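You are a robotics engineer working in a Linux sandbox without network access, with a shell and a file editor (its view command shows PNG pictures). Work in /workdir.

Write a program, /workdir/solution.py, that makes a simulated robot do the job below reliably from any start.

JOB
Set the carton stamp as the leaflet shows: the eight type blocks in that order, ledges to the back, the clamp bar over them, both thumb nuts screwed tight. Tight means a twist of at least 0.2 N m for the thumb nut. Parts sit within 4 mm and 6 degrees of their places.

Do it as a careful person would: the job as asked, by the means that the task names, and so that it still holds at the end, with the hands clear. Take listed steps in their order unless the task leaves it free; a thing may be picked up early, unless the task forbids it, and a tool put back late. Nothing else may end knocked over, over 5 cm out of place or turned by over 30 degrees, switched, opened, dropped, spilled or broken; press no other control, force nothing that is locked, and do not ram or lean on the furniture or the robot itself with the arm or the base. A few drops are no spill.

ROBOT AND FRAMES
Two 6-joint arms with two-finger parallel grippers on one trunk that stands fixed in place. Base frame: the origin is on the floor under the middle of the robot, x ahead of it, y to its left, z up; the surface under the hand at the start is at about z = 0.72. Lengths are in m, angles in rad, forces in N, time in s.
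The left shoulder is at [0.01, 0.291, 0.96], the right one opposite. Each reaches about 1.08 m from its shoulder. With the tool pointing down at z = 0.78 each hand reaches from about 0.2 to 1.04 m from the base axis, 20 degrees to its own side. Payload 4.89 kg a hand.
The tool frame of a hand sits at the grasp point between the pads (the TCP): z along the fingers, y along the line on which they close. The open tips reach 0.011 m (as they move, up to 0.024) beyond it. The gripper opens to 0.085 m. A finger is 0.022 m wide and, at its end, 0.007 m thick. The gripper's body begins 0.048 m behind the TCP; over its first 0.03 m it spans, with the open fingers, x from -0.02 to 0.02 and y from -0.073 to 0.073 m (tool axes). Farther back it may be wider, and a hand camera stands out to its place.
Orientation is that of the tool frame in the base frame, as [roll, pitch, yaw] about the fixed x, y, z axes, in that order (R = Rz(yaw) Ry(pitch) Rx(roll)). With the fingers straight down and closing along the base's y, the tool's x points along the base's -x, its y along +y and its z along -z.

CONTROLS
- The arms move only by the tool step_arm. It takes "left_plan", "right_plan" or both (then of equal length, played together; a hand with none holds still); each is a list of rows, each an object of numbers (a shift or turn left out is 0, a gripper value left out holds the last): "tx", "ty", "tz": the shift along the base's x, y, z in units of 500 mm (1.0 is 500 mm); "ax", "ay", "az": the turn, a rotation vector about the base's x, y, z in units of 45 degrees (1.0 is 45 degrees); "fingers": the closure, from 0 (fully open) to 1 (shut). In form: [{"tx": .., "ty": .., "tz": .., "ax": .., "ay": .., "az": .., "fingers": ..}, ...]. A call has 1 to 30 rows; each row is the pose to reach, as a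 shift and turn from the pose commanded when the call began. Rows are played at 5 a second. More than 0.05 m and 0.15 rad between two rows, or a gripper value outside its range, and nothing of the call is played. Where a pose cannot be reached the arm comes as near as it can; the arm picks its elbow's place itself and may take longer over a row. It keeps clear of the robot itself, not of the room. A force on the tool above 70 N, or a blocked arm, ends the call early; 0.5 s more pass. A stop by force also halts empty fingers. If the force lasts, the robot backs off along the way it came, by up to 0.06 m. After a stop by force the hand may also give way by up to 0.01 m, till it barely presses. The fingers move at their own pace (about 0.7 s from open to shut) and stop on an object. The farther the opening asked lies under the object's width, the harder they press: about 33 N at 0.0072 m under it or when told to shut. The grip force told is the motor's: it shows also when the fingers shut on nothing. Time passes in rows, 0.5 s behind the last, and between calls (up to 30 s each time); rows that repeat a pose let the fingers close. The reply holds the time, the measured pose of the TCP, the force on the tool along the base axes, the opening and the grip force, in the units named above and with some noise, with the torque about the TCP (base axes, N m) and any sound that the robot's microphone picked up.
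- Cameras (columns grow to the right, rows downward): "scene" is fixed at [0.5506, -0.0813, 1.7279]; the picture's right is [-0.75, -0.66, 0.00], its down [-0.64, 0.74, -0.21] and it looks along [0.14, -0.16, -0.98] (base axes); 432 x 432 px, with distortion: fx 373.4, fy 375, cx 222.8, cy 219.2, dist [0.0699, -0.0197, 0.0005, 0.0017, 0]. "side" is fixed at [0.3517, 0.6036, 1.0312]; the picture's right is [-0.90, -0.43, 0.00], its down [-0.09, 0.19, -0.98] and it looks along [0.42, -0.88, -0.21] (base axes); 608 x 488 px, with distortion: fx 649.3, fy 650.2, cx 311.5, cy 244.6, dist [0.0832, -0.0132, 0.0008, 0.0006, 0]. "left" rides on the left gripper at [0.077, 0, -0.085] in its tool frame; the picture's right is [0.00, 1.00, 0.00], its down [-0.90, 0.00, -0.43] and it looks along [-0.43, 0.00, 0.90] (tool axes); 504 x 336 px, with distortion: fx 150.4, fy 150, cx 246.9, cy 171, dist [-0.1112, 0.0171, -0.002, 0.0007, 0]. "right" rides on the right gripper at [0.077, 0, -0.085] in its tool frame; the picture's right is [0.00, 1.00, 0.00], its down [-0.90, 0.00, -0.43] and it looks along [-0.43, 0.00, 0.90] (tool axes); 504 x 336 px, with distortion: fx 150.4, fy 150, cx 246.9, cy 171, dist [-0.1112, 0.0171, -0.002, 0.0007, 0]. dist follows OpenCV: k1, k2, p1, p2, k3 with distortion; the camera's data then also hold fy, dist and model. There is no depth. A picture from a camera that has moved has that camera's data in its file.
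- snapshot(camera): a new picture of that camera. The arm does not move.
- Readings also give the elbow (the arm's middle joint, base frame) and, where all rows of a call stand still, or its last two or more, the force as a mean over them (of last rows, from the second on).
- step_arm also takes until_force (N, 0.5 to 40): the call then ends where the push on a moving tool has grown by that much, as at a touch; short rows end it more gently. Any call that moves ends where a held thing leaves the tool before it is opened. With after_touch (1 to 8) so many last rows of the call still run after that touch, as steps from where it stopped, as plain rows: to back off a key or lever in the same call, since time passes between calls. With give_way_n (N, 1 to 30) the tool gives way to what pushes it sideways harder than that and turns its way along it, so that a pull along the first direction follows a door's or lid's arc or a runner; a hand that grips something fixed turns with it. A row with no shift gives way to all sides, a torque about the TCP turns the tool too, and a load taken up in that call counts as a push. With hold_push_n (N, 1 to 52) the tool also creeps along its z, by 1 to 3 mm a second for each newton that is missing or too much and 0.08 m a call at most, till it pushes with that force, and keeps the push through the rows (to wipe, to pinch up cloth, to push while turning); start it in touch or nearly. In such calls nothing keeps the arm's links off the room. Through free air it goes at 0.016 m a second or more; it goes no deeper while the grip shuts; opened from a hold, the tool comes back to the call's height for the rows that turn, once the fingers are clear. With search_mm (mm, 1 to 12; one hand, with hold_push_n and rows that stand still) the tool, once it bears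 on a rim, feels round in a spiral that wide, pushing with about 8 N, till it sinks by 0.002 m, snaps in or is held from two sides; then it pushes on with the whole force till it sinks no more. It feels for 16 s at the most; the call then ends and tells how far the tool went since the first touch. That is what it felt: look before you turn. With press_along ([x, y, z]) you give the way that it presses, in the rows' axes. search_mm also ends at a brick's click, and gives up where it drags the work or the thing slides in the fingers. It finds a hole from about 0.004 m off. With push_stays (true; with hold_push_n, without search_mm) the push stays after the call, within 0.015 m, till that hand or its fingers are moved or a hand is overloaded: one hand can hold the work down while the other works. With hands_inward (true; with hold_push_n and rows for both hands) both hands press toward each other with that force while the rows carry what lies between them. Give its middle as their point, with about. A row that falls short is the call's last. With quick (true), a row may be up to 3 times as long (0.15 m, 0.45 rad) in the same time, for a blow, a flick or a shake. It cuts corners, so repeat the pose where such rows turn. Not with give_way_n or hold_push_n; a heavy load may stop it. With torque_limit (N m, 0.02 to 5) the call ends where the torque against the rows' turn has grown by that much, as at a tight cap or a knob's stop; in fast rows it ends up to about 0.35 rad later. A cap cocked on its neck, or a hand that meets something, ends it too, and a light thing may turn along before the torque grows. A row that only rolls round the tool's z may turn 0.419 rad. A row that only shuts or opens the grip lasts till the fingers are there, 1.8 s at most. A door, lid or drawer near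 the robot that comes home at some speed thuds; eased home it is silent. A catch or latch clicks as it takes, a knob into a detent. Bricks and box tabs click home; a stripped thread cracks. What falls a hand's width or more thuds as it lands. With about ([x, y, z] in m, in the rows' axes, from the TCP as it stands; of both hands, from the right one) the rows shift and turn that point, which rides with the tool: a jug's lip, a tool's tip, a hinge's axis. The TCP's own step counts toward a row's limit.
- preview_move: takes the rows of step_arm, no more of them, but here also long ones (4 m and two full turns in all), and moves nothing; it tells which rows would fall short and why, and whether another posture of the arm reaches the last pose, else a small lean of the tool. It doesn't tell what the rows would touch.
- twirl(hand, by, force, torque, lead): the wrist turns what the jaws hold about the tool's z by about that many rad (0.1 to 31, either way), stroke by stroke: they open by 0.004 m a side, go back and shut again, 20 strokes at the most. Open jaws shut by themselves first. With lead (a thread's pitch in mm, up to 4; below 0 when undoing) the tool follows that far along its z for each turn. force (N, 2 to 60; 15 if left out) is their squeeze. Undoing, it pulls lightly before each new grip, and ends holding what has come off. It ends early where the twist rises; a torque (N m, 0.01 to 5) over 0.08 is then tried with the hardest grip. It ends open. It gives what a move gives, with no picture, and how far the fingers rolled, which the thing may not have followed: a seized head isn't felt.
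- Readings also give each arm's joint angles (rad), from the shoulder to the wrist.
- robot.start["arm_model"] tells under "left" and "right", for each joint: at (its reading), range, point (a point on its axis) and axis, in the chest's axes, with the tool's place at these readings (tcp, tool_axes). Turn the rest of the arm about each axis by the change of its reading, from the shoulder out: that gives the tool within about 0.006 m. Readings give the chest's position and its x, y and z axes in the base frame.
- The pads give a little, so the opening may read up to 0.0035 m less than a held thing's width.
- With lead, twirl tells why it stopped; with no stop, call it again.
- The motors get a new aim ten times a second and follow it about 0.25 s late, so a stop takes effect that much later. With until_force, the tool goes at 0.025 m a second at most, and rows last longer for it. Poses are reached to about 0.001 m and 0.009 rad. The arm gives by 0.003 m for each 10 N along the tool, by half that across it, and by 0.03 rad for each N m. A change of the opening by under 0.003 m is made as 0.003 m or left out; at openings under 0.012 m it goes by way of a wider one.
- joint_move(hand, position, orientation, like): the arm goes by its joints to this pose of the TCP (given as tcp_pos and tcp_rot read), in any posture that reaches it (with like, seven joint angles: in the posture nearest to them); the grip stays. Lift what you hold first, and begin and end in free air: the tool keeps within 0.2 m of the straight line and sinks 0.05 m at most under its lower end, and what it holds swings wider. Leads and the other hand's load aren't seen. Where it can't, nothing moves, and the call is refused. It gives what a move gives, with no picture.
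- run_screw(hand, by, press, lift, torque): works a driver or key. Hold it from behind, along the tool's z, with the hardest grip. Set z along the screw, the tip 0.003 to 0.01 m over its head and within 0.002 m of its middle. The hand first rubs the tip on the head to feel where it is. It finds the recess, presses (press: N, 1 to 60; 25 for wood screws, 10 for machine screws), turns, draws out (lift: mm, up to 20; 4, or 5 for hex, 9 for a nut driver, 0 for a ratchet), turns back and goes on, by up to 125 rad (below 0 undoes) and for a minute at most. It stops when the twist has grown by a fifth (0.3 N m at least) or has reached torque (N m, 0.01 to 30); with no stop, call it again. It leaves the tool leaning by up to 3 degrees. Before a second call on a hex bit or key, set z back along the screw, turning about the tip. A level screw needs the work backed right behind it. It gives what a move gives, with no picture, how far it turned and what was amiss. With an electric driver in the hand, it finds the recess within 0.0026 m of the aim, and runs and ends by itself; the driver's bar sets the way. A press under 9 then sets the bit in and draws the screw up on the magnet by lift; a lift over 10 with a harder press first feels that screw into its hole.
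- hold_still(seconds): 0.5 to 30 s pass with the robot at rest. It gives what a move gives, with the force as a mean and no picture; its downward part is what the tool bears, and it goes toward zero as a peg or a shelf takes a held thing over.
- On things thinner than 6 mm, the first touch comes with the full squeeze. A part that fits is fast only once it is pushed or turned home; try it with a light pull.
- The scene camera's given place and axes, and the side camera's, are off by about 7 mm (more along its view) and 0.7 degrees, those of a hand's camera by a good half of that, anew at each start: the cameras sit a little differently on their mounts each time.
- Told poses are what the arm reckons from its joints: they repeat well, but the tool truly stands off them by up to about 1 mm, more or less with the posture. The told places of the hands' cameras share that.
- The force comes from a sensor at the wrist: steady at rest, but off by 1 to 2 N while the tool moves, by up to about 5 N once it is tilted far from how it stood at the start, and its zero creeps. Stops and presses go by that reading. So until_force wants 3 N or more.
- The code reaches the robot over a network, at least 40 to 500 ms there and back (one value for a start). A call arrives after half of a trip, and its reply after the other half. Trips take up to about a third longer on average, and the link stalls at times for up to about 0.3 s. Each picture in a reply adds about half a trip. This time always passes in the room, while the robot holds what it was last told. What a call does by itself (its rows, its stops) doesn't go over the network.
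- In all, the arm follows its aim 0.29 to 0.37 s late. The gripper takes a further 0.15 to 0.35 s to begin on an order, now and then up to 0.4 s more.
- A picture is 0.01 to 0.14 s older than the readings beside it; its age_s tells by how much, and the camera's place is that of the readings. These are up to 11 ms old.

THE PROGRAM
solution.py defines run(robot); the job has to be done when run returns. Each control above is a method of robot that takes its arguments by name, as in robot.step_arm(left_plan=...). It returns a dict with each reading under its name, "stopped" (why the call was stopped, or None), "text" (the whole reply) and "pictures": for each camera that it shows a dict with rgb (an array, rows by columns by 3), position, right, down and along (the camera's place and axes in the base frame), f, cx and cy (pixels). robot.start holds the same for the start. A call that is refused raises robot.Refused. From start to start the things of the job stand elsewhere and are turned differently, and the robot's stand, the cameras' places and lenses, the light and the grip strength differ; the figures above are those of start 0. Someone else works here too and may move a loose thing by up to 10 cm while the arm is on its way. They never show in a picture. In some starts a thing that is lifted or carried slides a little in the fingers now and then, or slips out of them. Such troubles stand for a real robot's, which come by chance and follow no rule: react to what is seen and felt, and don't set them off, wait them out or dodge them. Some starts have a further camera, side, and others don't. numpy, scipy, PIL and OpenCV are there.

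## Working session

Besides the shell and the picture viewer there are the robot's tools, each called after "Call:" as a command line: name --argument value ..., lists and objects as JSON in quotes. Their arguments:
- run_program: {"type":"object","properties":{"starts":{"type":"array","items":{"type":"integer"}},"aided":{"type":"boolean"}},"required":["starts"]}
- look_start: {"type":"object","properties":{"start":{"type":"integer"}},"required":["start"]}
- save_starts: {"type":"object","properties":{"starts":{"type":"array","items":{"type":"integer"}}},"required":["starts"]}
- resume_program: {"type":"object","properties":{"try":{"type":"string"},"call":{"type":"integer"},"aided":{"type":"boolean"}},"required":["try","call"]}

Start 0 reads:
t: 0.0
left_tcp_pos: [0.5536, 0.0866, 1.0647]
left_tcp_rot: [3.142, 0.0, 3.142]
left_wrist_force: [0.0, 0.0, 0.0]
left_wrist_torque: [0.0, 0.0, 0.0]
left_gripper_width: 0.0852
left_grasp_force: 0.1
left_joint angles: [0.367, 0.223, 0.0, 1.52, 1.744, 1.571, 0.367]
left_elbow: [0.1461, 0.3799, 1.374]
right_tcp_pos: [0.4854, -0.4424, 1.0391]
right_tcp_rot: [-3.14, 0.0, 3.142]
right_wrist_force: [0.0, 0.0, 0.0]
right_wrist_torque: [0.0, 0.0, 0.0]
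right_gripper_width: 0.0852
right_grasp_force: 0.1
right_joint angles: [-0.372, -0.178, 0.0, 1.998, 1.822, 1.573, -0.374]
right_elbow: [-0.007, -0.3858, 1.3781]
chest position: [0.0001, -0.0001, 0.96]
chest axes: [[1.0, 0.0, 0.0], [0.0, 1.0, 0.0], [0.0, 0.0, 1.0]]
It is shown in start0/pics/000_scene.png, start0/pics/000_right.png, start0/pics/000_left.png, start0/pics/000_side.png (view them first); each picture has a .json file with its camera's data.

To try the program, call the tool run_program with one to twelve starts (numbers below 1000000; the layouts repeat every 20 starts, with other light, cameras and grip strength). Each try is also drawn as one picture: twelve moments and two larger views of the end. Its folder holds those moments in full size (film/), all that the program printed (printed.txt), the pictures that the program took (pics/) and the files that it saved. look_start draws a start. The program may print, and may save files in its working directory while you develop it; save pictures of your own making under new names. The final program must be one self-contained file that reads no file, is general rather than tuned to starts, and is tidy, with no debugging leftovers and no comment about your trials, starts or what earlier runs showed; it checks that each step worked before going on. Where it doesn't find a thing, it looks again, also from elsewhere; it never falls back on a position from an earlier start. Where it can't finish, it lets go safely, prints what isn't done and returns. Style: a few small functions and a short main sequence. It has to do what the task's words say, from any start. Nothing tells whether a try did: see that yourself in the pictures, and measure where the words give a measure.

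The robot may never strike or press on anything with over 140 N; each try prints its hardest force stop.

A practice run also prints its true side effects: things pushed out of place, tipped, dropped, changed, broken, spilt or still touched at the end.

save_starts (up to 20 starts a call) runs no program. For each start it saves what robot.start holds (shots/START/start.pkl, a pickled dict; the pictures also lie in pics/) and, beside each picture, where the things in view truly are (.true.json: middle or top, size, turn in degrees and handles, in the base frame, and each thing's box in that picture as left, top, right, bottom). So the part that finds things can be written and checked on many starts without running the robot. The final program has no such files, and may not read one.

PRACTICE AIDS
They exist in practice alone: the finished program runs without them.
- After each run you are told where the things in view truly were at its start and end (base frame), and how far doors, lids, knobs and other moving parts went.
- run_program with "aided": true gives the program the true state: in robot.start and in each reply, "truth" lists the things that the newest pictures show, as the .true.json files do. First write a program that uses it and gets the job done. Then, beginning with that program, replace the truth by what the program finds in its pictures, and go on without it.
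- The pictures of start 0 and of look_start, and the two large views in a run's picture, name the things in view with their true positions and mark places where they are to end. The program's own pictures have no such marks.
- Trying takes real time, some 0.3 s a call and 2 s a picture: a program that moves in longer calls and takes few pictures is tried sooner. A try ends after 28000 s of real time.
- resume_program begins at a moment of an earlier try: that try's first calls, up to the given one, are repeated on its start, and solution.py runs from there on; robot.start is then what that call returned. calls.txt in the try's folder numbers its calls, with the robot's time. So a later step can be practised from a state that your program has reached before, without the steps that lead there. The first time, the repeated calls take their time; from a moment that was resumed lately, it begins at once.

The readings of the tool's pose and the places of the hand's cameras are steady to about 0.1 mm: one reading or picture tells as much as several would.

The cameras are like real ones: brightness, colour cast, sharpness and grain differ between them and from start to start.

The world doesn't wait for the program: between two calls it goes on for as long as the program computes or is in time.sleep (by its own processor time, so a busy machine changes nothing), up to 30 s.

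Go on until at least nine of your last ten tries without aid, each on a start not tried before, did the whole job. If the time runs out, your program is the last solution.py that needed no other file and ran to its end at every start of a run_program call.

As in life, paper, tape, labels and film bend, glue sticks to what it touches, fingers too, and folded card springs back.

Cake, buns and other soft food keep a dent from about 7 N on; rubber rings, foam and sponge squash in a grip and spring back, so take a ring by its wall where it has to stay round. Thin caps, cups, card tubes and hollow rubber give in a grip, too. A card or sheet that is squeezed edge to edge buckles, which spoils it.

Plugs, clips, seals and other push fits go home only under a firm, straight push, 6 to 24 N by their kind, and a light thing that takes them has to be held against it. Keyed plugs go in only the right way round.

```bash
cd /workdir; ls -laR . | head -50; for f in start0/pics/*.json; do echo $f; cat $f; echo; done; nproc; python -c "import cv2, scipy, numpy; print(cv2.__version__, scipy.__version__, numpy.__version__)"
```

```text
.:
total 16
drwxr-xr-x  4 agent agent 4096 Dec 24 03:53 .
drwxr-xr-x 22 root  root  4096 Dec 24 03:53 ..
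drwxr-xr-x  2 agent agent 4096 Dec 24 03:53 pics
drwxr-xr-x  3 agent agent 4096 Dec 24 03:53 start0

./pics:
total 8
drwxr-xr-x 2 agent agent 4096 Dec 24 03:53 .
drwxr-xr-x 4 agent agent 4096 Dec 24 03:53 ..

./start0:
total 12
drwxr-xr-x 3 agent agent 4096 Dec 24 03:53 .
drwxr-xr-x 4 agent agent 4096 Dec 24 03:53 ..
drwxr-xr-x 2 agent agent 4096 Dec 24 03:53 pics

./start0/pics:
total 1248
drwxr-xr-x 2 agent agent   4096 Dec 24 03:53 .
drwxr-xr-x 3 agent agent   4096 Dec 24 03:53 ..
-rw-r--r-- 1 agent agent    272 Jan  1  1970 000_left.json
-rw-r--r-- 1 agent agent 264540 Jan  1  1970 000_left.png
-rw-r--r-- 1 agent agent    274 Jan  1  1970 000_right.json
-rw-r--r-- 1 agent agent 235290 Jan  1  1970 000_right.png
-rw-r--r-- 1 agent agent    278 Jan  1  1970 000_scene.json
-rw-r--r-- 1 agent agent 308254 Jan  1  1970 000_scene.png
-rw-r--r-- 1 agent agent    277 Jan  1  1970 000_side.json
-rw-r--r-- 1 agent agent 436361 Jan  1  1970 000_side.png
start0/pics/000_left.json
{"position": [0.4763, 0.0853, 1.1496], "right": [-0.0001, 1.0, 0.0015], "down": [0.903, -0.0006, 0.4296], "along": [0.4296, 0.0014, -0.903], "f": 150.4, "cx": 246.9, "cy": 171.0, "fy": 150.0, "dist": [-0.1112, 0.0171, -0.002, 0.0007, 0], "model": "radial", "age_s": 0.117}
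start0/pics/000_right.json
{"position": [0.408, -0.4434, 1.1237], "right": [-0.0015, 1.0, -0.0005], "down": [0.9029, 0.0016, 0.4297], "along": [0.4298, 0.0002, -0.9029], "f": 150.4, "cx": 246.9, "cy": 171.0, "fy": 150.0, "dist": [-0.1112, 0.0171, -0.002, 0.0007, 0], "model": "radial", "age_s": 0.119}
start0/pics/000_scene.json
{"position": [0.5506, -0.0813, 1.7279], "right": [-0.7535, -0.6575, 0.0], "down": [-0.6434, 0.7373, -0.2061], "along": [0.1355, -0.1553, -0.9785], "f": 373.4, "cx": 222.8, "cy": 219.2, "fy": 375.0, "dist": [0.0699, -0.0197, 0.0005, 0.0017, 0], "model": "radial", "age_s": 0.104}
start0/pics/000_side.json
{"position": [0.3517, 0.6036, 1.0312], "right": [-0.9024, -0.4309, 0.0], "down": [-0.0893, 0.1871, -0.9783], "along": [0.4215, -0.8828, -0.2073], "f": 649.3, "cx": 311.5, "cy": 244.6, "fy": 650.2, "dist": [0.0832, -0.0132, 0.0008, 0.0006, 0], "model": "radial", "age_s": 0.118}
2
4.12.0 1.16.1 2.3.5
```

View /workdir/start0/pics/000_scene.png

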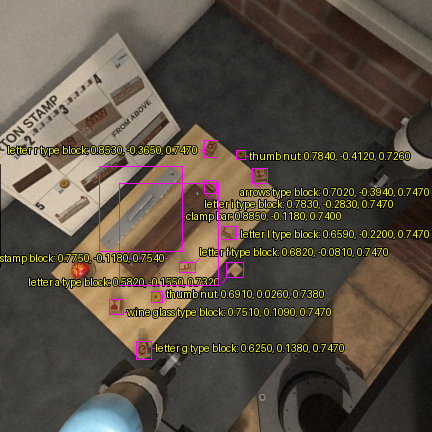

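View /workdir/start0/pics/000_right.png

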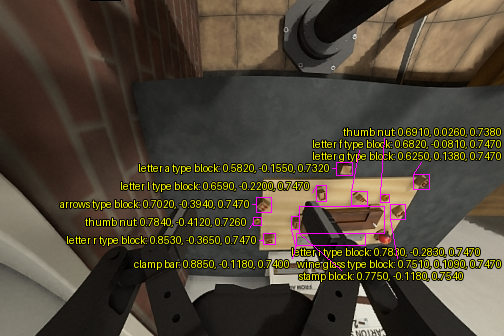

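View /workdir/start0/pics/000_left.png

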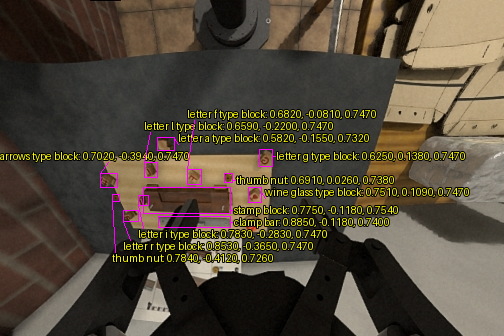

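View /workdir/start0/pics/000_side.png

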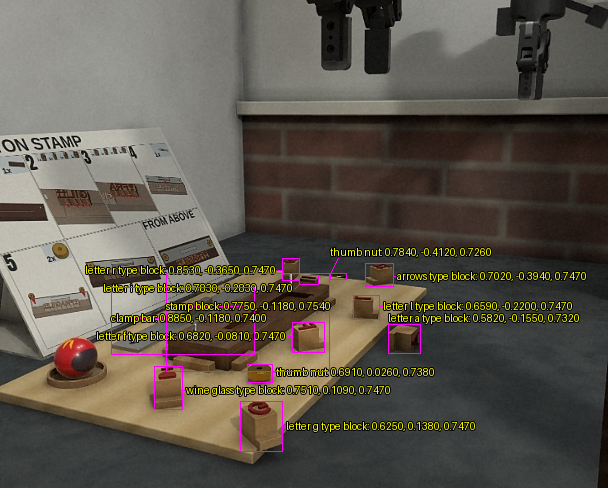

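Call:
save_starts --starts '[0,1,2,3,4,5,6,7,8,9,10,11,12,13,14,15,16,17,18,19]'

```text
shots/0: start.pkl, pics/000_scene.true.json, pics/000_right.true.json, pics/000_left.true.json, pics/000_side.true.json
shots/1: start.pkl, pics/000_scene.true.json, pics/000_right.true.json, pics/000_left.true.json, pics/000_side.true.json
shots/2: start.pkl, pics/000_scene.true.json, pics/000_right.true.json, pics/000_left.true.json, pics/000_side.true.json
shots/3: start.pkl, pics/000_scene.true.json, pics/000_right.true.json, pics/000_left.true.json, pics/000_side.true.json
shots/4: start.pkl, pics/000_scene.true.json, pics/000_right.true.json, pics/000_left.true.json, pics/000_side.true.json
shots/5: start.pkl, pics/000_scene.true.json, pics/000_right.true.json, pics/000_left.true.json, pics/000_side.true.json
shots/6: start.pkl, pics/000_scene.true.json, pics/000_right.true.json, pics/000_left.true.json, pics/000_side.true.json
shots/7: start.pkl, pics/000_scene.true.json, pics/000_right.true.json, pics/000_left.true.json, pics/000_side.true.json
shots/8: start.pkl, pics/000_scene.true.json, pics/000_right.true.json, pics/000_left.true.json, pics/000_side.true.json
shots/9: start.pkl, pics/000_scene.true.json, pics/000_right.true.json, pics/000_left.true.json, pics/000_side.true.json
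shots/10: start.pkl, pics/000_scene.true.json, pics/000_right.true.json, pics/000_left.true.json, pics/000_side.true.json
shots/11: start.pkl, pics/000_scene.true.json, pics/000_right.true.json, pics/000_left.true.json, pics/000_side.true.json
shots/12: start.pkl, pics/000_scene.true.json, pics/000_right.true.json, pics/000_left.true.json, pics/000_side.true.json
shots/13: start.pkl, pics/000_scene.true.json, pics/000_right.true.json, pics/000_left.true.json, pics/000_side.true.json
shots/14: start.pkl, pics/000_scene.true.json, pics/000_right.true.json, pics/000_left.true.json, pics/000_side.true.json
shots/15: start.pkl, pics/000_scene.true.json, pics/000_right.true.json, pics/000_left.true.json, pics/000_side.true.json
shots/16: start.pkl, pics/000_scene.true.json, pics/000_right.true.json, pics/000_left.true.json, pics/000_side.true.json
shots/17: start.pkl, pics/000_scene.true.json, pics/000_right.true.json, pics/000_left.true.json, pics/000_side.true.json
shots/18: start.pkl, pics/000_scene.true.json, pics/000_right.true.json, pics/000_left.true.json, pics/000_side.true.json
start 19: the simulator could not run this start; take another
```

Call:
look_start --start 1

```text
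t: 0.0
left_tcp_pos: [0.5331, 0.1722, 1.0189]
left_tcp_rot: [3.141, -0.002, 3.141]
left_wrist_force: [0.0, 0.0, 0.0]
left_wrist_torque: [0.0, 0.0, 0.0]
left_gripper_width: 0.0853
left_grasp_force: 0.0
left_joint angles: [0.229, 0.105, 0.0, 1.782, 1.885, 1.571, 0.229]
left_elbow: [0.1021, 0.4032, 1.3831]
right_tcp_pos: [0.6137, -0.4799, 1.0792]
right_tcp_rot: [-3.141, 0.002, 3.142]
right_wrist_force: [0.0, 0.0, 0.0]
right_wrist_torque: [0.0, 0.0, 0.0]
right_gripper_width: 0.0853
right_grasp_force: 0.0
right_joint angles: [-0.351, 0.124, 0.0, 1.602, 1.73, 1.571, -0.351]
right_elbow: [0.1121, -0.4321, 1.382]
chest position: [-0.0, -0.0001, 0.96]
chest axes: [[1.0, 0.0, 0.0], [0.0, 1.0, 0.0], [0.0, 0.0, 1.0]]
pictures: runs/002_start1/pics/000_scene.png, runs/002_start1/pics/000_right.png, runs/002_start1/pics/000_left.png, runs/002_start1/pics/000_side.png
```

```bash
cd /workdir; ls shots/0 shots/0/pics; cat shots/0/pics/000_scene.true.json; echo; python -c "
import pickle
d=pickle.load(open('shots/0/start.pkl','rb'))
for k,v in d.items():
    if k=='pictures':
        for c,p in v.items(): print(c,{a:(b if a!='rgb' else b.shape) for a,b in p.items()})
    else: print(k,v)
"
```

```text
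shots/0:
pics
start.pkl

shots/0/pics:
000_left.json
000_left.png
000_left.true.json
000_right.json
000_right.png
000_right.true.json
000_scene.json
000_scene.png
000_scene.true.json
000_side.json
000_side.png
000_side.true.json
{"time_s": 0.0, "things": [{"name": "arrows type block", "centre": [0.702, -0.394, 0.747], "size": [0.028, 0.036, 0.03], "yaw": -41.0, "tilt": 0, "foot_top_z": [0.732, 0.761], "box": [252, 168, 267, 183]}, {"name": "letter l type block", "centre": [0.659, -0.22, 0.747], "size": [0.018, 0.036, 0.03], "yaw": 107.0, "tilt": 0, "foot_top_z": [0.732, 0.761], "box": [221, 226, 236, 239]}, {"name": "letter i type block", "centre": [0.783, -0.283, 0.747], "size": [0.013, 0.036, 0.03], "yaw": -89.0, "tilt": 0, "foot_top_z": [0.732, 0.761], "box": [204, 180, 216, 193]}, {"name": "letter g type block", "centre": [0.625, 0.138, 0.747], "size": [0.022, 0.036, 0.03], "yaw": 58.0, "tilt": 0, "foot_top_z": [0.732, 0.761], "box": [136, 341, 151, 359]}, {"name": "letter a type block", "centre": [0.582, -0.155, 0.732], "size": [0.024, 0.036, 0.03], "yaw": -178.0, "tilt": 90, "foot_top_z": [0.72, 0.744], "box": [226, 262, 243, 277]}, {"name": "letter r type block", "centre": [0.853, -0.365, 0.747], "size": [0.021, 0.036, 0.03], "yaw": 13.0, "tilt": 0, "foot_top_z": [0.732, 0.761], "box": [204, 140, 217, 157]}, {"name": "letter f type block", "centre": [0.682, -0.081, 0.747], "size": [0.02, 0.036, 0.03], "yaw": 140.0, "tilt": 0, "foot_top_z": [0.732, 0.761], "box": [179, 262, 195, 272]}, {"name": "wine glass type block", "centre": [0.751, 0.109, 0.747], "size": [0.026, 0.036, 0.03], "yaw": 39.0, "tilt": 0, "foot_top_z": [0.732, 0.761], "box": [109, 299, 123, 314]}, {"name": "clamp bar", "centre": [0.885, -0.118, 0.74], "size": [0.278, 0.042, 0.017], "yaw": -90.0, "tilt":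 0, "foot_top_z": [0.732, 0.749], "box": [99, 166, 182, 251]}, {"name": "thumb nut", "centre": [0.691, 0.026, 0.738], "size": [0.026, 0.026, 0.012], "yaw": 49.0, "tilt": 0, "foot_top_z": [0.732, 0.744], "box": [151, 291, 162, 302]}, {"name": "thumb nut", "centre": [0.784, -0.412, 0.726], "size": [0.026, 0.026, 0.012], "yaw": -119.0, "tilt": 0, "foot_top_z": [0.72, 0.732], "box": [236, 150, 245, 159]}, {"name": "stamp block", "centre": [0.775, -0.118, 0.754], "size": [0.284, 0.084, 0.044], "yaw": -90.0, "tilt": 0, "foot_top_z": [0.732, 0.776], "box": [119, 183, 218, 285]}]}
stopped None
text t: 0.0
left_tcp_pos: [0.5536, 0.0866, 1.0647]
left_tcp_rot: [3.142, 0.0, 3.142]
left_wrist_force: [0.0, 0.0, 0.0]
left_wrist_torque: [0.0, 0.0, 0.0]
left_gripper_width: 0.0852
left_grasp_force: 0.1
left_joint angles: [0.367, 0.223, 0.0, 1.52, 1.744, 1.571, 0.367]
left_elbow: [0.1461, 0.3799, 1.374]
right_tcp_pos: [0.4854, -0.4424, 1.0391]
right_tcp_rot: [-3.14, 0.0, 3.142]
right_wrist_force: [0.0, 0.0, 0.0]
right_wrist_torque: [0.0, 0.0, 0.0]
right_gripper_width: 0.0852
right_grasp_force: 0.1
right_joint angles: [-0.372, -0.178, 0.0, 1.998, 1.822, 1.573, -0.374]
right_elbow: [-0.007, -0.3858, 1.3781]
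chest position: [0.0001, -0.0001, 0.96]
chest axes: [[1.0, 0.0, 0.0], [0.0, 1.0, 0.0], [0.0, 0.0, 1.0]]
t 0.0
left_tcp_pos [0.5536, 0.0866, 1.0647]
left_tcp_rot [3.142, 0.0, 3.142]
left_wrist_force [0.0, 0.0, 0.0]
left_wrist_torque [0.0, 0.0, 0.0]
left_gripper_width 0.0852
left_grasp_force 0.1
left_joint angles [0.367, 0.223, 0.0, 1.52, 1.744, 1.571, 0.367]
left_elbow [0.1461, 0.3799, 1.374]
right_tcp_pos [0.4854, -0.4424, 1.0391]
right_tcp_rot [-3.14, 0.0, 3.142]
right_wrist_force [0.0, 0.0, 0.0]
right_wrist_torque [0.0, 0.0, 0.0]
right_gripper_width 0.0852
right_grasp_force 0.1
right_joint angles [-0.372, -0.178, 0.0, 1.998, 1.822, 1.573, -0.374]
right_elbow [-0.007, -0.3858, 1.3781]
chest position [0.0001, -0.0001, 0.96]
chest axes [[1.0, 0.0, 0.0], [0.0, 1.0, 0.0], [0.0, 0.0, 1.0]]
scene {'position': array([ 0.5506, -0.0813,  1.7279]), 'right': array([-0.7535, -0.6575,  0.    ]), 'down': array([-0.6434,  0.7373, -0.2061]), 'along': array([ 0.1355, -0.1553, -0.9785]), 'f': 373.4, 'cx': 222.8, 'cy': 219.2, 'fy': 375.0, 'dist': array([ 0.0699, -0.0197,  0.0005,  0.0017,  0.    ]), 'model': 'radial', 'age_s': 0.104, 'rgb': (432, 432, 3)}
right {'position': array([ 0.408 , -0.4434,  1.1237]), 'right': array([-1.5e-03,  1.0e+00, -5.0e-04]), 'down': array([0.9029, 0.0016, 0.4297]), 'along': array([ 4.298e-01,  2.000e-04, -9.029e-01]), 'f': 150.4, 'cx': 246.9, 'cy': 171.0, 'fy': 150.0, 'dist': array([-0.1112,  0.0171, -0.002 ,  0.0007,  0.    ]), 'model': 'radial', 'age_s': 0.119, 'rgb': (336, 504, 3)}
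left {'position': array([0.4763, 0.0853, 1.1496]), 'right': array([-1.0e-04,  1.0e+00,  1.5e-03]), 'down': array([ 9.030e-01, -6.000e-04,  4.296e-01]), 'along': array([ 0.4296,  0.0014, -0.903 ]), 'f': 150.4, 'cx': 246.9, 'cy': 171.0, 'fy': 150.0, 'dist': array([-0.1112,  0.0171, -0.002 ,  0.0007,  0.    ]), 'model': 'radial', 'age_s': 0.117, 'rgb': (336, 504, 3)}
side {'position': array([0.3517, 0.6036, 1.0312]), 'right': array([-0.9024, -0.4309,  0.    ]), 'down': array([-0.0893,  0.1871, -0.9783]), 'along': array([ 0.4215, -0.8828, -0.2073]), 'f': 649.3, 'cx': 311.5, 'cy': 244.6, 'fy': 650.2, 'dist': array([ 0.0832, -0.0132,  0.0008,  0.0006,  0.    ]), 'model': 'radial', 'age_s': 0.118, 'rgb': (488, 608, 3)}
arm_model {'left': {'at': [0.36722, 0.22375, 0.0, 1.52001, 1.74341, 1.57062, 0.36652], 'range': [[-2.96706, 2.96706], [-1.65806, 1.95477], [0.0, 0.0], [0.03491, 2.86234], [-1.15192, 4.76475], [-2.96706, 2.96706], [-3.05433, 3.05433]], 'point': [[0.06, 0.42, 0.0], [0.0105, 0.2912, 0.0], [0.0105, 0.2912, 0.0], [0.1455, 0.3796, 0.4144], [0.5059, 0.241, 0.3469], [0.4603, 0.1225, 0.3469], [0.5536, 0.0866, 0.2469]], 'axis': [[0.0, 0.0, -1.0], [0.359, 0.9333, 0.0], [0.0, 0.0, 0.0], [0.359, 0.9333, 0.0], [-0.359, -0.9333, 0.0], [0.9333, -0.359, -0.0005], [0.0005, 0.0, 1.0]], 'slides': [False, False, False, False, False, False, False], 'tcp': [0.5536, 0.0866, 0.1048], 'tool_axes': [[-1.0, 0.0007, 0.0005], [0.0007, 1.0, 0.0], [-0.0005, 0.0, -1.0]]}, 'right': {'at': [-0.3721, -0.17767, 0.0, 1.99875, 1.82125, 1.57237, -0.37263], 'range': [[-2.96706, 2.96706], [-1.65806, 1.95477], [0.0, 0.0], [0.03491, 2.86234], [-1.15192, 4.76475], [-2.96706, 2.96706], [-3.05433, 3.05433]], 'point': [[0.06, -0.42, 0.0], [0.1102, -0.2914, 0.0], [0.1102, -0.2914, 0.0], [-0.0074, -0.3862, 0.4183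], [0.3464, -0.5242, 0.3212], [0.3925, -0.4059, 0.3212], [0.4857, -0.4424, 0.2212]], 'axis': [[0.0, 0.0, 1.0], [0.3636, 0.9316, 0.0], [0.0, 0.0, 0.0], [0.3636, 0.9316, 0.0], [-0.3636, -0.9316, 0.0], [-0.9316, 0.3636, -0.0001], [-0.0005, -0.0014, -1.0]], 'slides': [False, False, False, False, False, False, False], 'tcp': [0.4856, -0.4426, 0.0791], 'tool_axes': [[-1.0, -0.0006, 0.0005], [-0.0006, 1.0, -0.0014], [-0.0005, -0.0014, -1.0]]}}
```

View /workdir/runs/002_start1/pics/000_side.png

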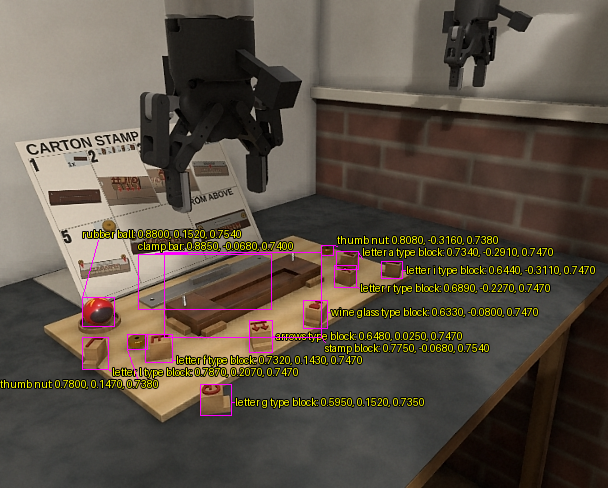

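View /workdir/runs/002_start1/pics/000_scene.png

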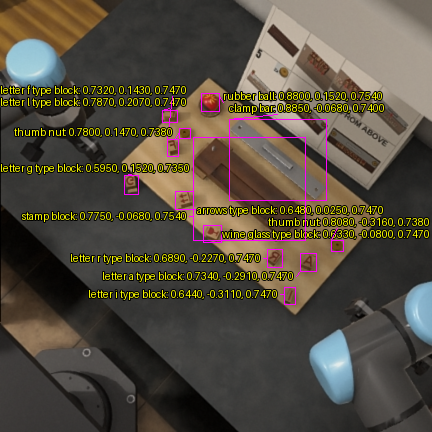

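```bash
cd /workdir; mkdir -p tools view; cat > tools/summ.py <<'E'
import json,glob,pickle,sys
for s in range(19):
    th={}
    for f in sorted(glob.glob(f'shots/{s}/pics/*.true.json')):
        for t in json.load(open(f))['things']:
            th[(t['name'],tuple(t['centre']) if 'centre' in t else tuple(t.get('top')))]=t
    d=pickle.load(open(f'shots/{s}/start.pkl','rb'))
    print('==',s,d['left_tcp_pos'],d['right_tcp_pos'],d['chest position'],{c:(p['rgb'].shape[:2],p['f']) for c,p in d['pictures'].items()})
    for k,t in sorted(th.items()):
        print('  ',t['name'].replace(' type block','').replace('letter ',''),t.get('centre'),t['yaw'],t['tilt'],t['foot_top_z'], t['size'] if s<2 or 'stamp' in t['name'] or 'ball' in t['name'] else '', {a:b for a,b in t.items() if a not in('name','centre','yaw','tilt','foot_top_z','size','box')} or '')
E
python tools/summ.py
```

```text
== 0 [0.5536, 0.0866, 1.0647] [0.4854, -0.4424, 1.0391] [0.0001, -0.0001, 0.96] {'scene': ((432, 432), 373.4), 'right': ((336, 504), 150.4), 'left': ((336, 504), 150.4), 'side': ((488, 608), 649.3)}
   arrows [0.702, -0.394, 0.747] -41.0 0 [0.732, 0.761] [0.028, 0.036, 0.03] 
   clamp bar [0.885, -0.118, 0.74] -90.0 0 [0.732, 0.749] [0.278, 0.042, 0.017] 
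   a [0.582, -0.155, 0.732] -178.0 90 [0.72, 0.744] [0.024, 0.036, 0.03] 
   f [0.682, -0.081, 0.747] 140.0 0 [0.732, 0.761] [0.02, 0.036, 0.03] 
   g [0.625, 0.138, 0.747] 58.0 0 [0.732, 0.761] [0.022, 0.036, 0.03] 
   i [0.783, -0.283, 0.747] -89.0 0 [0.732, 0.761] [0.013, 0.036, 0.03] 
   l [0.659, -0.22, 0.747] 107.0 0 [0.732, 0.761] [0.018, 0.036, 0.03] 
   r [0.853, -0.365, 0.747] 13.0 0 [0.732, 0.761] [0.021, 0.036, 0.03] 
   stamp block [0.775, -0.118, 0.754] -90.0 0 [0.732, 0.776] [0.284, 0.084, 0.044] 
   thumb nut [0.691, 0.026, 0.738] 49.0 0 [0.732, 0.744] [0.026, 0.026, 0.012] 
   thumb nut [0.784, -0.412, 0.726] -119.0 0 [0.72, 0.732] [0.026, 0.026, 0.012] 
   wine glass [0.751, 0.109, 0.747] 39.0 0 [0.732, 0.761] [0.026, 0.036, 0.03] 
== 1 [0.5331, 0.1722, 1.0189] [0.6137, -0.4799, 1.0792] [-0.0, -0.0001, 0.96] {'scene': ((432, 432), 583.0), 'right': ((336, 504), 150.4), 'left': ((336, 504), 150.4), 'side': ((488, 608), 531.5)}
   arrows [0.648, 0.025, 0.747] 58.0 0 [0.732, 0.761] [0.028, 0.036, 0.03] 
   clamp bar [0.885, -0.068, 0.74] -90.0 0 [0.732, 0.749] [0.278, 0.042, 0.017] 
   a [0.734, -0.291, 0.747] -70.0 0 [0.732, 0.761] [0.024, 0.036, 0.03] 
   f [0.732, 0.143, 0.747] -34.0 0 [0.732, 0.761] [0.02, 0.036, 0.03] 
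   g [0.595, 0.152, 0.735] 143.0 0 [0.72, 0.749] [0.022, 0.036, 0.03] 
   i [0.644, -0.311, 0.747] -70.0 0 [0.732, 0.761] [0.013, 0.036, 0.03] 
   l [0.787, 0.207, 0.747] 38.0 0 [0.732, 0.761] [0.018, 0.036, 0.03] 
   r [0.689, -0.227, 0.747] -84.0 0 [0.732, 0.761] [0.021, 0.036, 0.03] 
   rubber ball [0.88, 0.152, 0.754] -90.0 0 [0.732, 0.777] [0.045, 0.045, 0.045] 
   stamp block [0.775, -0.068, 0.754] -90.0 0 [0.732, 0.776] [0.284, 0.084, 0.044] 
   thumb nut [0.78, 0.147, 0.738] -90.0 0 [0.732, 0.744] [0.026, 0.026, 0.012] 
   thumb nut [0.808, -0.316, 0.738] 146.0 0 [0.732, 0.744] [0.026, 0.026, 0.012] 
   wine glass [0.633, -0.08, 0.747] 19.0 0 [0.732, 0.761] [0.026, 0.036, 0.03] 
== 2 [0.5582, 0.05, 1.0838] [0.5004, -0.3948, 1.0095] [-0.0, -0.0, 0.9599] {'scene': ((432, 432), 443.4), 'right': ((336, 504), 150.4), 'left': ((336, 504), 150.4), 'side': ((488, 608), 640.8)}
   arrows [0.823, -0.364, 0.747] -159.0 0 [0.732, 0.761]  
   clamp bar [0.944, -0.192, 0.74] 79.0 0 [0.732, 0.749]  
   a [0.702, -0.13, 0.747] 7.0 0 [0.732, 0.761]  
   f [0.74, 0.0, 0.747] -143.0 0 [0.732, 0.761]  
   g [0.729, 0.148, 0.747] -160.0 0 [0.732, 0.761]  
   i [0.921, -0.373, 0.747] 157.0 0 [0.732, 0.761]  
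   l [0.697, 0.081, 0.747] 10.0 0 [0.732, 0.761]  
   r [0.675, -0.381, 0.747] 20.0 0 [0.732, 0.761]  
   thumb nut [0.828, -0.292, 0.738] -19.0 0 [0.732, 0.744]  
   thumb nut [0.848, 0.175, 0.733] -177.0 90 [0.717, 0.748]  
   wine glass [0.634, -0.181, 0.733] 123.0 90 [0.72, 0.746]  
== 3 [0.607, 0.1405, 1.0692] [0.5123, -0.3568, 1.0617] [0.0, -0.0, 0.96] {'scene': ((432, 432), 473.2), 'right': ((336, 504), 150.4), 'left': ((336, 504), 150.4), 'side': ((488, 608), 600.1)}
   arrows [0.748, -0.239, 0.747] -87.0 0 [0.732, 0.761]  
   clamp bar [0.895, -0.072, 0.74] 83.0 0 [0.732, 0.749]  
   a [0.74, -0.296, 0.747] 80.0 0 [0.732, 0.761]  
   f [0.682, 0.155, 0.747] 10.0 0 [0.732, 0.761]  
   g [0.577, 0.196, 0.735] -121.0 0 [0.72, 0.749]  
   i [0.622, -0.122, 0.747] 114.0 0 [0.732, 0.761]  
   l [0.734, 0.162, 0.747] 103.0 0 [0.732, 0.761]  
   r [0.661, -0.275, 0.747] 25.0 0 [0.732, 0.761]  
   rubber ball [0.88, 0.202, 0.754] -90.0 0 [0.732, 0.777] [0.045, 0.045, 0.045] 
   stamp block [0.775, -0.018, 0.754] -90.0 0 [0.732, 0.776] [0.284, 0.084, 0.044] 
   thumb nut [0.613, -0.033, 0.732] -82.0 56 [0.716, 0.749]  
   thumb nut [0.762, 0.214, 0.738] -22.0 0 [0.732, 0.744]  
   type work board [0.78, -0.018, 0.731] -90.0 0 [0.72, 0.742]  
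   wine glass [0.702, -0.025, 0.747] 167.0 0 [0.732, 0.761]  
== 4 [0.5458, 0.1292, 1.0302] [0.6433, -0.4653, 0.9835] [0.0001, 0.0001, 0.9599] {'scene': ((432, 432), 431.9), 'right': ((336, 504), 150.4), 'left': ((336, 504), 150.4), 'side': ((488, 608), 592.0)}
   arrows [0.632, -0.318, 0.747] 171.0 0 [0.732, 0.761]  
   clamp bar [0.891, -0.21, 0.74] 84.0 0 [0.732, 0.749]  
   a [0.732, 0.208, 0.747] -108.0 0 [0.732, 0.761]  
   f [0.658, 0.017, 0.747] -84.0 0 [0.732, 0.761]  
   g [0.605, 0.166, 0.741] 90.0 28 [0.72, 0.762]  
   i [0.76, -0.295, 0.747] 58.0 0 [0.732, 0.761]  
   l [0.604, -0.171, 0.735] -3.0 0 [0.72, 0.75]  
   r [0.693, -0.144, 0.747] -87.0 0 [0.732, 0.761]  
   rubber ball [0.88, 0.152, 0.754] -90.0 0 [0.732, 0.777] [0.045, 0.045, 0.045] 
   stamp block [0.775, -0.068, 0.754] -90.0 0 [0.732, 0.776] [0.284, 0.084, 0.044] 
   thumb nut [0.682, 0.09, 0.738] -146.0 0 [0.732, 0.744]  
   thumb nut [0.815, -0.329, 0.738] 64.0 0 [0.732, 0.744]  
   type work board [0.78, -0.068, 0.731] -90.0 0 [0.72, 0.742]  
   wine glass [0.638, -0.115, 0.747] -54.0 0 [0.732, 0.761]  
== 5 [0.7165, 0.3183, 1.0059] [0.7082, -0.3878, 1.0075] [-0.0, -0.0, 0.96] {'scene': ((432, 432), 324.9), 'right': ((336, 504), 150.4), 'left': ((336, 504), 150.4), 'side': ((488, 608), 618.6)}
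   arrows [0.86, -0.347, 0.747] -108.0 0 [0.732, 0.761]  
   clamp bar [0.985, -0.068, 0.74] -90.0 0 [0.732, 0.749]  
   a [0.756, 0.112, 0.747] -160.0 0 [0.732, 0.761]  
   f [0.827, 0.21, 0.747] 45.0 0 [0.732, 0.761]  
   g [0.766, 0.174, 0.747] -55.0 0 [0.732, 0.761]  
   i [0.744, 0.049, 0.747] 97.0 0 [0.732, 0.761]  
   l [0.706, -0.183, 0.742] -112.0 36 [0.719, 0.765]  
   r [0.728, -0.097, 0.747] 9.0 0 [0.732, 0.761]  
   rubber ball [0.98, 0.152, 0.754] -90.0 0 [0.732, 0.777] [0.045, 0.045, 0.045] 
   stamp block [0.875, -0.068, 0.754] -90.0 0 [0.732, 0.776] [0.284, 0.084, 0.044] 
   thumb nut [0.918, 0.192, 0.738] 112.0 0 [0.732, 0.744]  
   thumb nut [0.965, -0.321, 0.738] -30.0 0 [0.732, 0.744]  
   wine glass [0.876, -0.287, 0.747] 148.0 0 [0.732, 0.761]  
== 6 [0.7082, 0.2904, 1.0041] [0.5738, -0.2456, 1.074] [-0.0007, -0.0008, 0.9601] {'scene': ((432, 432), 501.4), 'right': ((336, 504), 150.4), 'left': ((336, 504), 150.4), 'side': ((488, 608), 649.9)}
   arrows [0.669, 0.027, 0.747] -36.0 0 [0.732, 0.761]  
   clamp bar [0.911, -0.202, 0.74] -85.0 0 [0.732, 0.749]  
   a [0.606, -0.06, 0.742] 98.0 27 [0.719, 0.764]  
   f [0.641, 0.148, 0.747] 6.0 0 [0.732, 0.761]  
   g [0.654, 0.218, 0.747] -170.0 0 [0.732, 0.761]  
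   i [0.67, -0.063, 0.747] 66.0 0 [0.732, 0.761]  
   l [0.757, 0.169, 0.747] 26.0 0 [0.732, 0.761]  
   r [0.628, -0.191, 0.747] -147.0 0 [0.732, 0.761]  
   rubber ball [0.88, 0.2, 0.754] -90.0 0 [0.732, 0.777] [0.045, 0.045, 0.045] 
   stamp block [0.774, -0.02, 0.754] -90.0 0 [0.732, 0.776] [0.284, 0.084, 0.044] 
   thumb nut [0.686, -0.239, 0.738] 73.0 0 [0.732, 0.744]  
   thumb nut [0.77, 0.24, 0.738] -40.0 0 [0.732, 0.744]  
   type work board [0.779, -0.02, 0.731] -90.0 0 [0.72, 0.742]  
   wine glass [0.767, -0.28, 0.747] -117.0 0 [0.732, 0.761]  
== 7 [0.6332, 0.1457, 0.983] [0.5548, -0.267, 1.0591] [-0.0009, -0.0007, 0.96] {'scene': ((432, 432), 458.9), 'right': ((336, 504), 150.4), 'left': ((336, 504), 150.4), 'side': ((488, 608), 566.1)}
   arrows [0.651, -0.122, 0.74] 92.0 23 [0.72, 0.761]  
   clamp bar [0.931, 0.02, 0.74] 94.0 0 [0.732, 0.749]  
   a [0.751, 0.026, 0.747] -32.0 0 [0.732, 0.761]  
   f [0.758, -0.197, 0.747] 131.0 0 [0.732, 0.761]  
   g [0.761, 0.182, 0.747] 118.0 0 [0.732, 0.761]  
   i [0.873, -0.287, 0.747] 6.0 0 [0.732, 0.761]  
   l [0.876, 0.22, 0.747] 152.0 0 [0.732, 0.761]  
   r [0.705, -0.287, 0.747] -90.0 0 [0.732, 0.761]  
   rubber ball [0.93, 0.2, 0.754] -90.0 0 [0.732, 0.777] [0.045, 0.045, 0.045] 
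   stamp block [0.824, -0.02, 0.754] -90.0 0 [0.732, 0.776] [0.284, 0.084, 0.044] 
   thumb nut [0.718, 0.124, 0.738] 115.0 0 [0.732, 0.744]  
   thumb nut [0.752, -0.043, 0.738] 42.0 0 [0.732, 0.744]  
   type work board [0.829, -0.02, 0.731] -90.0 0 [0.72, 0.742]  
   wine glass [0.656, -0.063, 0.742] 80.0 26 [0.719, 0.764]  
== 8 [0.5636, 0.1953, 1.0007] [0.7073, -0.3825, 1.0155] [0.0, 0.0, 0.96] {'scene': ((432, 432), 401.2), 'right': ((336, 504), 150.4), 'left': ((336, 504), 150.4), 'side': ((488, 608), 618.3)}
   arrows [0.657, 0.1, 0.747] 111.0 0 [0.732, 0.761]  
   clamp bar [0.885, -0.068, 0.74] -90.0 0 [0.732, 0.749]  
   a [0.697, -0.098, 0.747] 71.0 0 [0.732, 0.761]  
   f [0.832, 0.195, 0.747] -1.0 0 [0.732, 0.761]  
   g [0.659, 0.23, 0.741] 146.0 27 [0.72, 0.762]  
   i [0.741, -0.343, 0.747] -14.0 0 [0.732, 0.761]  
   l [0.671, 0.042, 0.747] 95.0 0 [0.732, 0.761]  
   r [0.628, -0.203, 0.747] -176.0 0 [0.732, 0.761]  
   rubber ball [0.88, 0.152, 0.754] -90.0 0 [0.732, 0.777] [0.045, 0.045, 0.045] 
   stamp block [0.775, -0.068, 0.754] -90.0 0 [0.732, 0.776] [0.284, 0.084, 0.044] 
   thumb nut [0.674, -0.258, 0.738] -79.0 0 [0.732, 0.744]  
   thumb nut [0.744, 0.127, 0.738] 94.0 0 [0.732, 0.744]  
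   type work board [0.78, -0.068, 0.731] -90.0 0 [0.72, 0.742]  
   wine glass [0.605, -0.092, 0.742] 125.0 23 [0.719, 0.764]  
== 9 [0.6293, 0.0984, 1.0313] [0.5331, -0.3183, 1.084] [-0.0007, 0.0, 0.96] {'scene': ((432, 432), 443.8), 'right': ((336, 504), 150.4), 'left': ((336, 504), 150.4), 'side': ((488, 608), 581.5)}
   arrows [0.648, -0.096, 0.747] -166.0 0 [0.732, 0.761]  
   clamp bar [0.884, -0.018, 0.74] -90.0 0 [0.732, 0.749]  
   a [0.705, -0.329, 0.732] 152.0 90 [0.72, 0.744]  
   f [0.668, 0.028, 0.747] -130.0 0 [0.732, 0.761]  
   g [0.699, 0.214, 0.747] -54.0 0 [0.732, 0.761]  
   i [0.729, -0.243, 0.747] 117.0 0 [0.732, 0.761]  
   l [0.696, -0.085, 0.747] 90.0 0 [0.732, 0.761]  
   r [0.602, -0.331, 0.738] -40.0 90 [0.72, 0.756]  
   rubber ball [0.879, 0.202, 0.754] -90.0 0 [0.732, 0.777] [0.045, 0.045, 0.045] 
   stamp block [0.774, -0.018, 0.754] -90.0 0 [0.732, 0.776] [0.284, 0.084, 0.044] 
   thumb nut [0.759, 0.245, 0.738] -179.0 0 [0.732, 0.744]  
   thumb nut [0.85, -0.252, 0.738] -115.0 0 [0.732, 0.744]  
   type work board [0.779, -0.018, 0.731] -90.0 0 [0.72, 0.742]  
   wine glass [0.684, -0.029, 0.747] 87.0 0 [0.732, 0.761]  
== 10 [0.5594, 0.0325, 1.0407] [0.6309, -0.4959, 0.9912] [0.0001, 0.0, 0.9601] {'scene': ((432, 432), 467.8), 'right': ((336, 504), 150.4), 'left': ((336, 504), 150.4), 'side': ((488, 608), 649.9)}
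   arrows [0.617, -0.433, 0.738] 13.0 90 [0.72, 0.756]  
   clamp bar [0.835, -0.118, 0.74] -90.0 0 [0.732, 0.749]  
   a [0.557, -0.17, 0.735] 180.0 0 [0.72, 0.749]  
   f [0.605, -0.037, 0.747] -52.0 0 [0.732, 0.761]  
   g [0.629, 0.122, 0.747] -32.0 0 [0.732, 0.761]  
   i [0.626, -0.251, 0.747] -11.0 0 [0.732, 0.761]  
   l [0.693, 0.088, 0.747] 139.0 0 [0.732, 0.761]  
   r [0.806, -0.372, 0.747] -69.0 0 [0.732, 0.761]  
   rubber ball [0.83, 0.102, 0.754] -90.0 0 [0.732, 0.777] [0.045, 0.045, 0.045] 
   stamp block [0.725, -0.118, 0.754] -90.0 0 [0.732, 0.776] [0.284, 0.084, 0.044] 
   thumb nut [0.696, -0.409, 0.729] -89.0 31 [0.717, 0.742]  
   thumb nut [0.752, 0.173, 0.729] 175.0 29 [0.717, 0.742]  
   type work board [0.73, -0.118, 0.731] -90.0 0 [0.72, 0.742]  
   wine glass [0.54, -0.281, 0.738] -102.0 90 [0.72, 0.756]  
== 11 [0.6048, 0.0615, 1.0245] [0.5736, -0.393, 1.0815] [-0.0001, -0.0, 0.96] {'scene': ((432, 432), 464.3), 'right': ((336, 504), 150.4), 'left': ((336, 504), 150.4), 'side': ((488, 608), 649.9)}
   arrows [0.532, -0.216, 0.734] -125.0 90 [0.72, 0.748]  
   clamp bar [0.832, -0.228, 0.74] 81.0 0 [0.732, 0.749]  
   a [0.62, -0.022, 0.747] -89.0 0 [0.732, 0.761]  
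   f [0.639, 0.047, 0.747] -1.0 0 [0.732, 0.761]  
   g [0.632, 0.137, 0.747] -13.0 0 [0.732, 0.761]  
   i [0.61, -0.377, 0.747] -81.0 0 [0.732, 0.761]  
   l [0.63, -0.222, 0.747] -73.0 0 [0.732, 0.761]  
   r [0.591, -0.32, 0.747] -91.0 0 [0.732, 0.761]  
   rubber ball [0.83, 0.102, 0.754] -90.0 0 [0.732, 0.777] [0.045, 0.045, 0.045] 
   stamp block [0.725, -0.118, 0.754] -90.0 0 [0.732, 0.776] [0.284, 0.084, 0.044] 
   thumb nut [0.694, 0.173, 0.729] 137.0 31 [0.715, 0.744]  
   thumb nut [0.772, -0.408, 0.733] 0.0 90 [0.717, 0.748]  
   type work board [0.73, -0.118, 0.731] -90.0 0 [0.72, 0.742]  
   wine glass [0.668, -0.371, 0.747] -7.0 0 [0.732, 0.761]  
== 12 [0.5404, 0.1499, 1.081] [0.6163, -0.5109, 1.0078] [-0.0, 0.0001, 0.96] {'scene': ((432, 432), 411.1), 'right': ((336, 504), 150.4), 'left': ((336, 504), 150.4), 'side': ((488, 608), 562.9)}
   arrows [0.641, -0.183, 0.747] -136.0 0 [0.732, 0.761]  
   clamp bar [0.904, -0.14, 0.74] -85.0 0 [0.732, 0.749]  
   a [0.606, -0.25, 0.742] -101.0 34 [0.719, 0.764]  
   f [0.751, 0.15, 0.747] -33.0 0 [0.732, 0.761]  
   g [0.626, 0.162, 0.747] -24.0 0 [0.732, 0.761]  
   i [0.696, -0.271, 0.747] 71.0 0 [0.732, 0.761]  
   l [0.772, 0.206, 0.747] 154.0 0 [0.732, 0.761]  
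   r [0.668, -0.017, 0.747] -124.0 0 [0.732, 0.761]  
   thumb nut [0.757, -0.333, 0.738] -95.0 0 [0.732, 0.744]  
   thumb nut [0.85, 0.225, 0.726] -132.0 0 [0.72, 0.732]  
   wine glass [0.701, -0.343, 0.747] 37.0 0 [0.732, 0.761]  
== 13 [0.5427, 0.1412, 1.0619] [0.5275, -0.2979, 1.0626] [-0.0, -0.0, 0.9601] {'scene': ((432, 432), 458.8), 'right': ((336, 504), 150.4), 'left': ((336, 504), 150.4), 'side': ((488, 608), 599.0)}
   arrows [0.842, -0.337, 0.747] -3.0 0 [0.732, 0.761]  
   clamp bar [0.884, -0.051, 0.74] 104.0 0 [0.732, 0.749]  
   a [0.676, -0.017, 0.747] -59.0 0 [0.732, 0.761]  
   f [0.661, 0.044, 0.747] 28.0 0 [0.732, 0.761]  
   g [0.661, 0.197, 0.747] 1.0 0 [0.732, 0.761]  
   i [0.733, -0.292, 0.747] 78.0 0 [0.732, 0.761]  
   l [0.829, 0.225, 0.741] 180.0 32 [0.719, 0.763]  
   r [0.662, -0.334, 0.747] 73.0 0 [0.732, 0.761]  
   stamp block [0.775, -0.068, 0.754] -90.0 0 [0.732, 0.776] [0.284, 0.084, 0.044] 
   thumb nut [0.75, -0.343, 0.738] -170.0 0 [0.732, 0.744]  
   thumb nut [0.807, 0.161, 0.738] -147.0 0 [0.732, 0.744]  
   wine glass [0.692, -0.211, 0.747] 130.0 0 [0.732, 0.761]  
== 14 [0.5526, 0.0935, 0.9913] [0.6584, -0.4418, 1.026] [-0.0007, -0.0006, 0.9599] {'scene': ((432, 432), 420.6), 'right': ((336, 504), 150.4), 'left': ((336, 504), 150.4), 'side': ((488, 608), 649.9)}
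   arrows [0.741, -0.131, 0.747] -89.0 0 [0.732, 0.761]  
   clamp bar [0.906, -0.149, 0.74] -91.0 0 [0.732, 0.749]  
   a [0.63, -0.224, 0.732] 55.0 90 [0.72, 0.744]  
   f [0.737, 0.044, 0.747] -59.0 0 [0.732, 0.761]  
   g [0.634, 0.221, 0.735] -128.0 0 [0.72, 0.749]  
   i [0.714, -0.312, 0.742] 157.0 31 [0.719, 0.764]  
   l [0.636, -0.066, 0.729] -66.0 90 [0.72, 0.738]  
   r [0.73, 0.177, 0.747] 104.0 0 [0.732, 0.761]  
   stamp block [0.824, -0.02, 0.754] -90.0 0 [0.732, 0.776] [0.284, 0.084, 0.044] 
   thumb nut [0.789, -0.314, 0.726] 175.0 0 [0.72, 0.733]  
   thumb nut [0.88, 0.293, 0.726] -41.0 180 [0.72, 0.733]  
   type work board [0.829, -0.02, 0.731] -90.0 0 [0.72, 0.742]  
   wine glass [0.727, -0.013, 0.747] 47.0 0 [0.732, 0.761]  
== 15 [0.5811, 0.1469, 1.0178] [0.5935, -0.4873, 1.0478] [0.0, -0.0, 0.9601] {'scene': ((432, 432), 485.7), 'right': ((336, 504), 150.4), 'left': ((336, 504), 150.4), 'side': ((488, 608), 536.3)}
   arrows [0.622, -0.214, 0.747] 79.0 0 [0.732, 0.761]  
   clamp bar [0.888, -0.11, 0.74] 86.0 0 [0.732, 0.749]  
   a [0.698, -0.019, 0.747] 109.0 0 [0.732, 0.761]  
   f [0.704, 0.067, 0.747] -23.0 0 [0.732, 0.761]  
   g [0.588, 0.19, 0.731] 163.0 90 [0.72, 0.742]  
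   i [0.834, -0.336, 0.747] -72.0 0 [0.732, 0.761]  
   l [0.586, -0.122, 0.729] -175.0 90 [0.72, 0.738]  
   r [0.701, -0.363, 0.741] -169.0 25 [0.719, 0.763]  
   rubber ball [0.88, 0.152, 0.754] -90.0 0 [0.732, 0.777] [0.045, 0.045, 0.045] 
   stamp block [0.775, -0.068, 0.754] -90.0 0 [0.732, 0.776] [0.284, 0.084, 0.044] 
   thumb nut [0.747, 0.211, 0.738] -130.0 0 [0.732, 0.744]  
   thumb nut [0.761, -0.358, 0.73] 17.0 32 [0.715, 0.744]  
   type work board [0.78, -0.068, 0.731] -90.0 0 [0.72, 0.742]  
   wine glass [0.66, -0.134, 0.747] 38.0 0 [0.732, 0.761]  
== 16 [0.5977, 0.0937, 1.0272] [0.6197, -0.4087, 1.0057] [-0.0001, -0.0, 0.9601] {'scene': ((432, 432), 443.1), 'right': ((336, 504), 150.4), 'left': ((336, 504), 150.4), 'side': ((488, 608), 569.4)}
   arrows [0.717, -0.168, 0.747] 28.0 0 [0.732, 0.761]  
   clamp bar [0.935, -0.118, 0.74] -90.0 0 [0.732, 0.749]  
   a [0.699, 0.025, 0.747] -84.0 0 [0.732, 0.761]  
   f [0.82, 0.091, 0.747] -159.0 0 [0.732, 0.761]  
   g [0.629, 0.097, 0.735] 118.0 0 [0.72, 0.749]  
   i [0.898, -0.387, 0.747] 155.0 0 [0.732, 0.761]  
   l [0.636, -0.189, 0.729] 11.0 90 [0.72, 0.738]  
   r [0.688, -0.429, 0.73] -140.0 90 [0.72, 0.741]  
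   rubber ball [0.93, 0.102, 0.754] -90.0 0 [0.732, 0.777] [0.045, 0.045, 0.045] 
   stamp block [0.825, -0.118, 0.754] -90.0 0 [0.732, 0.776] [0.284, 0.084, 0.044] 
   thumb nut [0.728, -0.284, 0.738] -58.0 0 [0.732, 0.744]  
   thumb nut [0.844, 0.195, 0.726] -109.0 180 [0.72, 0.732]  
   type work board [0.83, -0.118, 0.731] -90.0 0 [0.72, 0.742]  
   wine glass [0.757, -0.015, 0.747] 3.0 0 [0.732, 0.761]  
== 17 [0.6321, 0.1753, 1.0136] [0.558, -0.3321, 1.0438] [-0.0, 0.0001, 0.96] {'scene': ((432, 432), 467.3), 'right': ((336, 504), 150.4), 'left': ((336, 504), 150.4), 'side': ((488, 608), 565.9)}
   arrows [0.776, -0.038, 0.747] 65.0 0 [0.732, 0.761]  
   clamp bar [0.985, -0.068, 0.74] -90.0 0 [0.732, 0.749]  
   a [0.83, -0.265, 0.747] -37.0 0 [0.732, 0.761]  
   f [0.706, -0.109, 0.741] -136.0 28 [0.719, 0.763]  
   g [0.792, 0.232, 0.735] 176.0 0 [0.72, 0.749]  
   i [0.919, -0.362, 0.735] 102.0 0 [0.72, 0.749]  
   l [0.683, -0.246, 0.729] -33.0 90 [0.72, 0.738]  
   r [0.786, -0.363, 0.741] 159.0 24 [0.719, 0.763]  
   rubber ball [0.98, 0.152, 0.754] -90.0 0 [0.732, 0.777] [0.045, 0.045, 0.045] 
   stamp block [0.875, -0.068, 0.754] -90.0 0 [0.732, 0.776] [0.284, 0.084, 0.044] 
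   thumb nut [0.707, -0.2, 0.726] 161.0 0 [0.72, 0.732]  
   thumb nut [0.893, 0.222, 0.73] 89.0 32 [0.717, 0.742]  
   wine glass [0.766, -0.098, 0.747] -90.0 0 [0.732, 0.761]  
== 18 [0.5539, 0.0856, 1.0239] [0.6708, -0.429, 1.0072] [-0.0008, -0.0009, 0.96] {'scene': ((432, 432), 478.2), 'right': ((336, 504), 150.4), 'left': ((336, 504), 150.4), 'side': ((488, 608), 552.0)}
   arrows [0.868, -0.298, 0.747] 171.0 0 [0.732, 0.761]  
   clamp bar [0.946, -0.15, 0.74] 79.0 0 [0.732, 0.749]  
   a [0.732, -0.031, 0.747] -115.0 0 [0.732, 0.761]  
   f [0.655, -0.135, 0.742] -110.0 27 [0.719, 0.764]  
   g [0.634, 0.193, 0.731] -113.0 90 [0.72, 0.742]  
   i [0.654, -0.23, 0.741] -57.0 28 [0.719, 0.763]  
   l [0.715, 0.07, 0.747] -90.0 0 [0.732, 0.761]  
   r [0.716, -0.142, 0.747] -55.0 0 [0.732, 0.761]  
   stamp block [0.824, -0.02, 0.754] -90.0 0 [0.732, 0.776] [0.284, 0.084, 0.044] 
   thumb nut [0.661, -0.287, 0.732] 121.0 52 [0.714, 0.75]  
   thumb nut [0.809, 0.252, 0.738] -82.0 0 [0.732, 0.744]  
   type work board [0.829, -0.02, 0.731] -90.0 0 [0.72, 0.742]  
   wine glass [0.723, -0.083, 0.747] 9.0 0 [0.732, 0.761]  
```

```bash
cd /workdir; python -c "
import pickle,cv2,numpy as np
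ims=[]
for s in [0,1,2,3]:
    d=pickle.load(open(f'shots/{s}/start.pkl','rb'))
    ims.append(d['pictures']['side']['rgb'])
im=ims[1][120:440,0:440]
cv2.imwrite('view/a.png',cv2.resize(im[...,::-1],None,fx=3.3,fy=3.3,interpolation=cv2.INTER_CUBIC))
"
```

```text
(no output)
```

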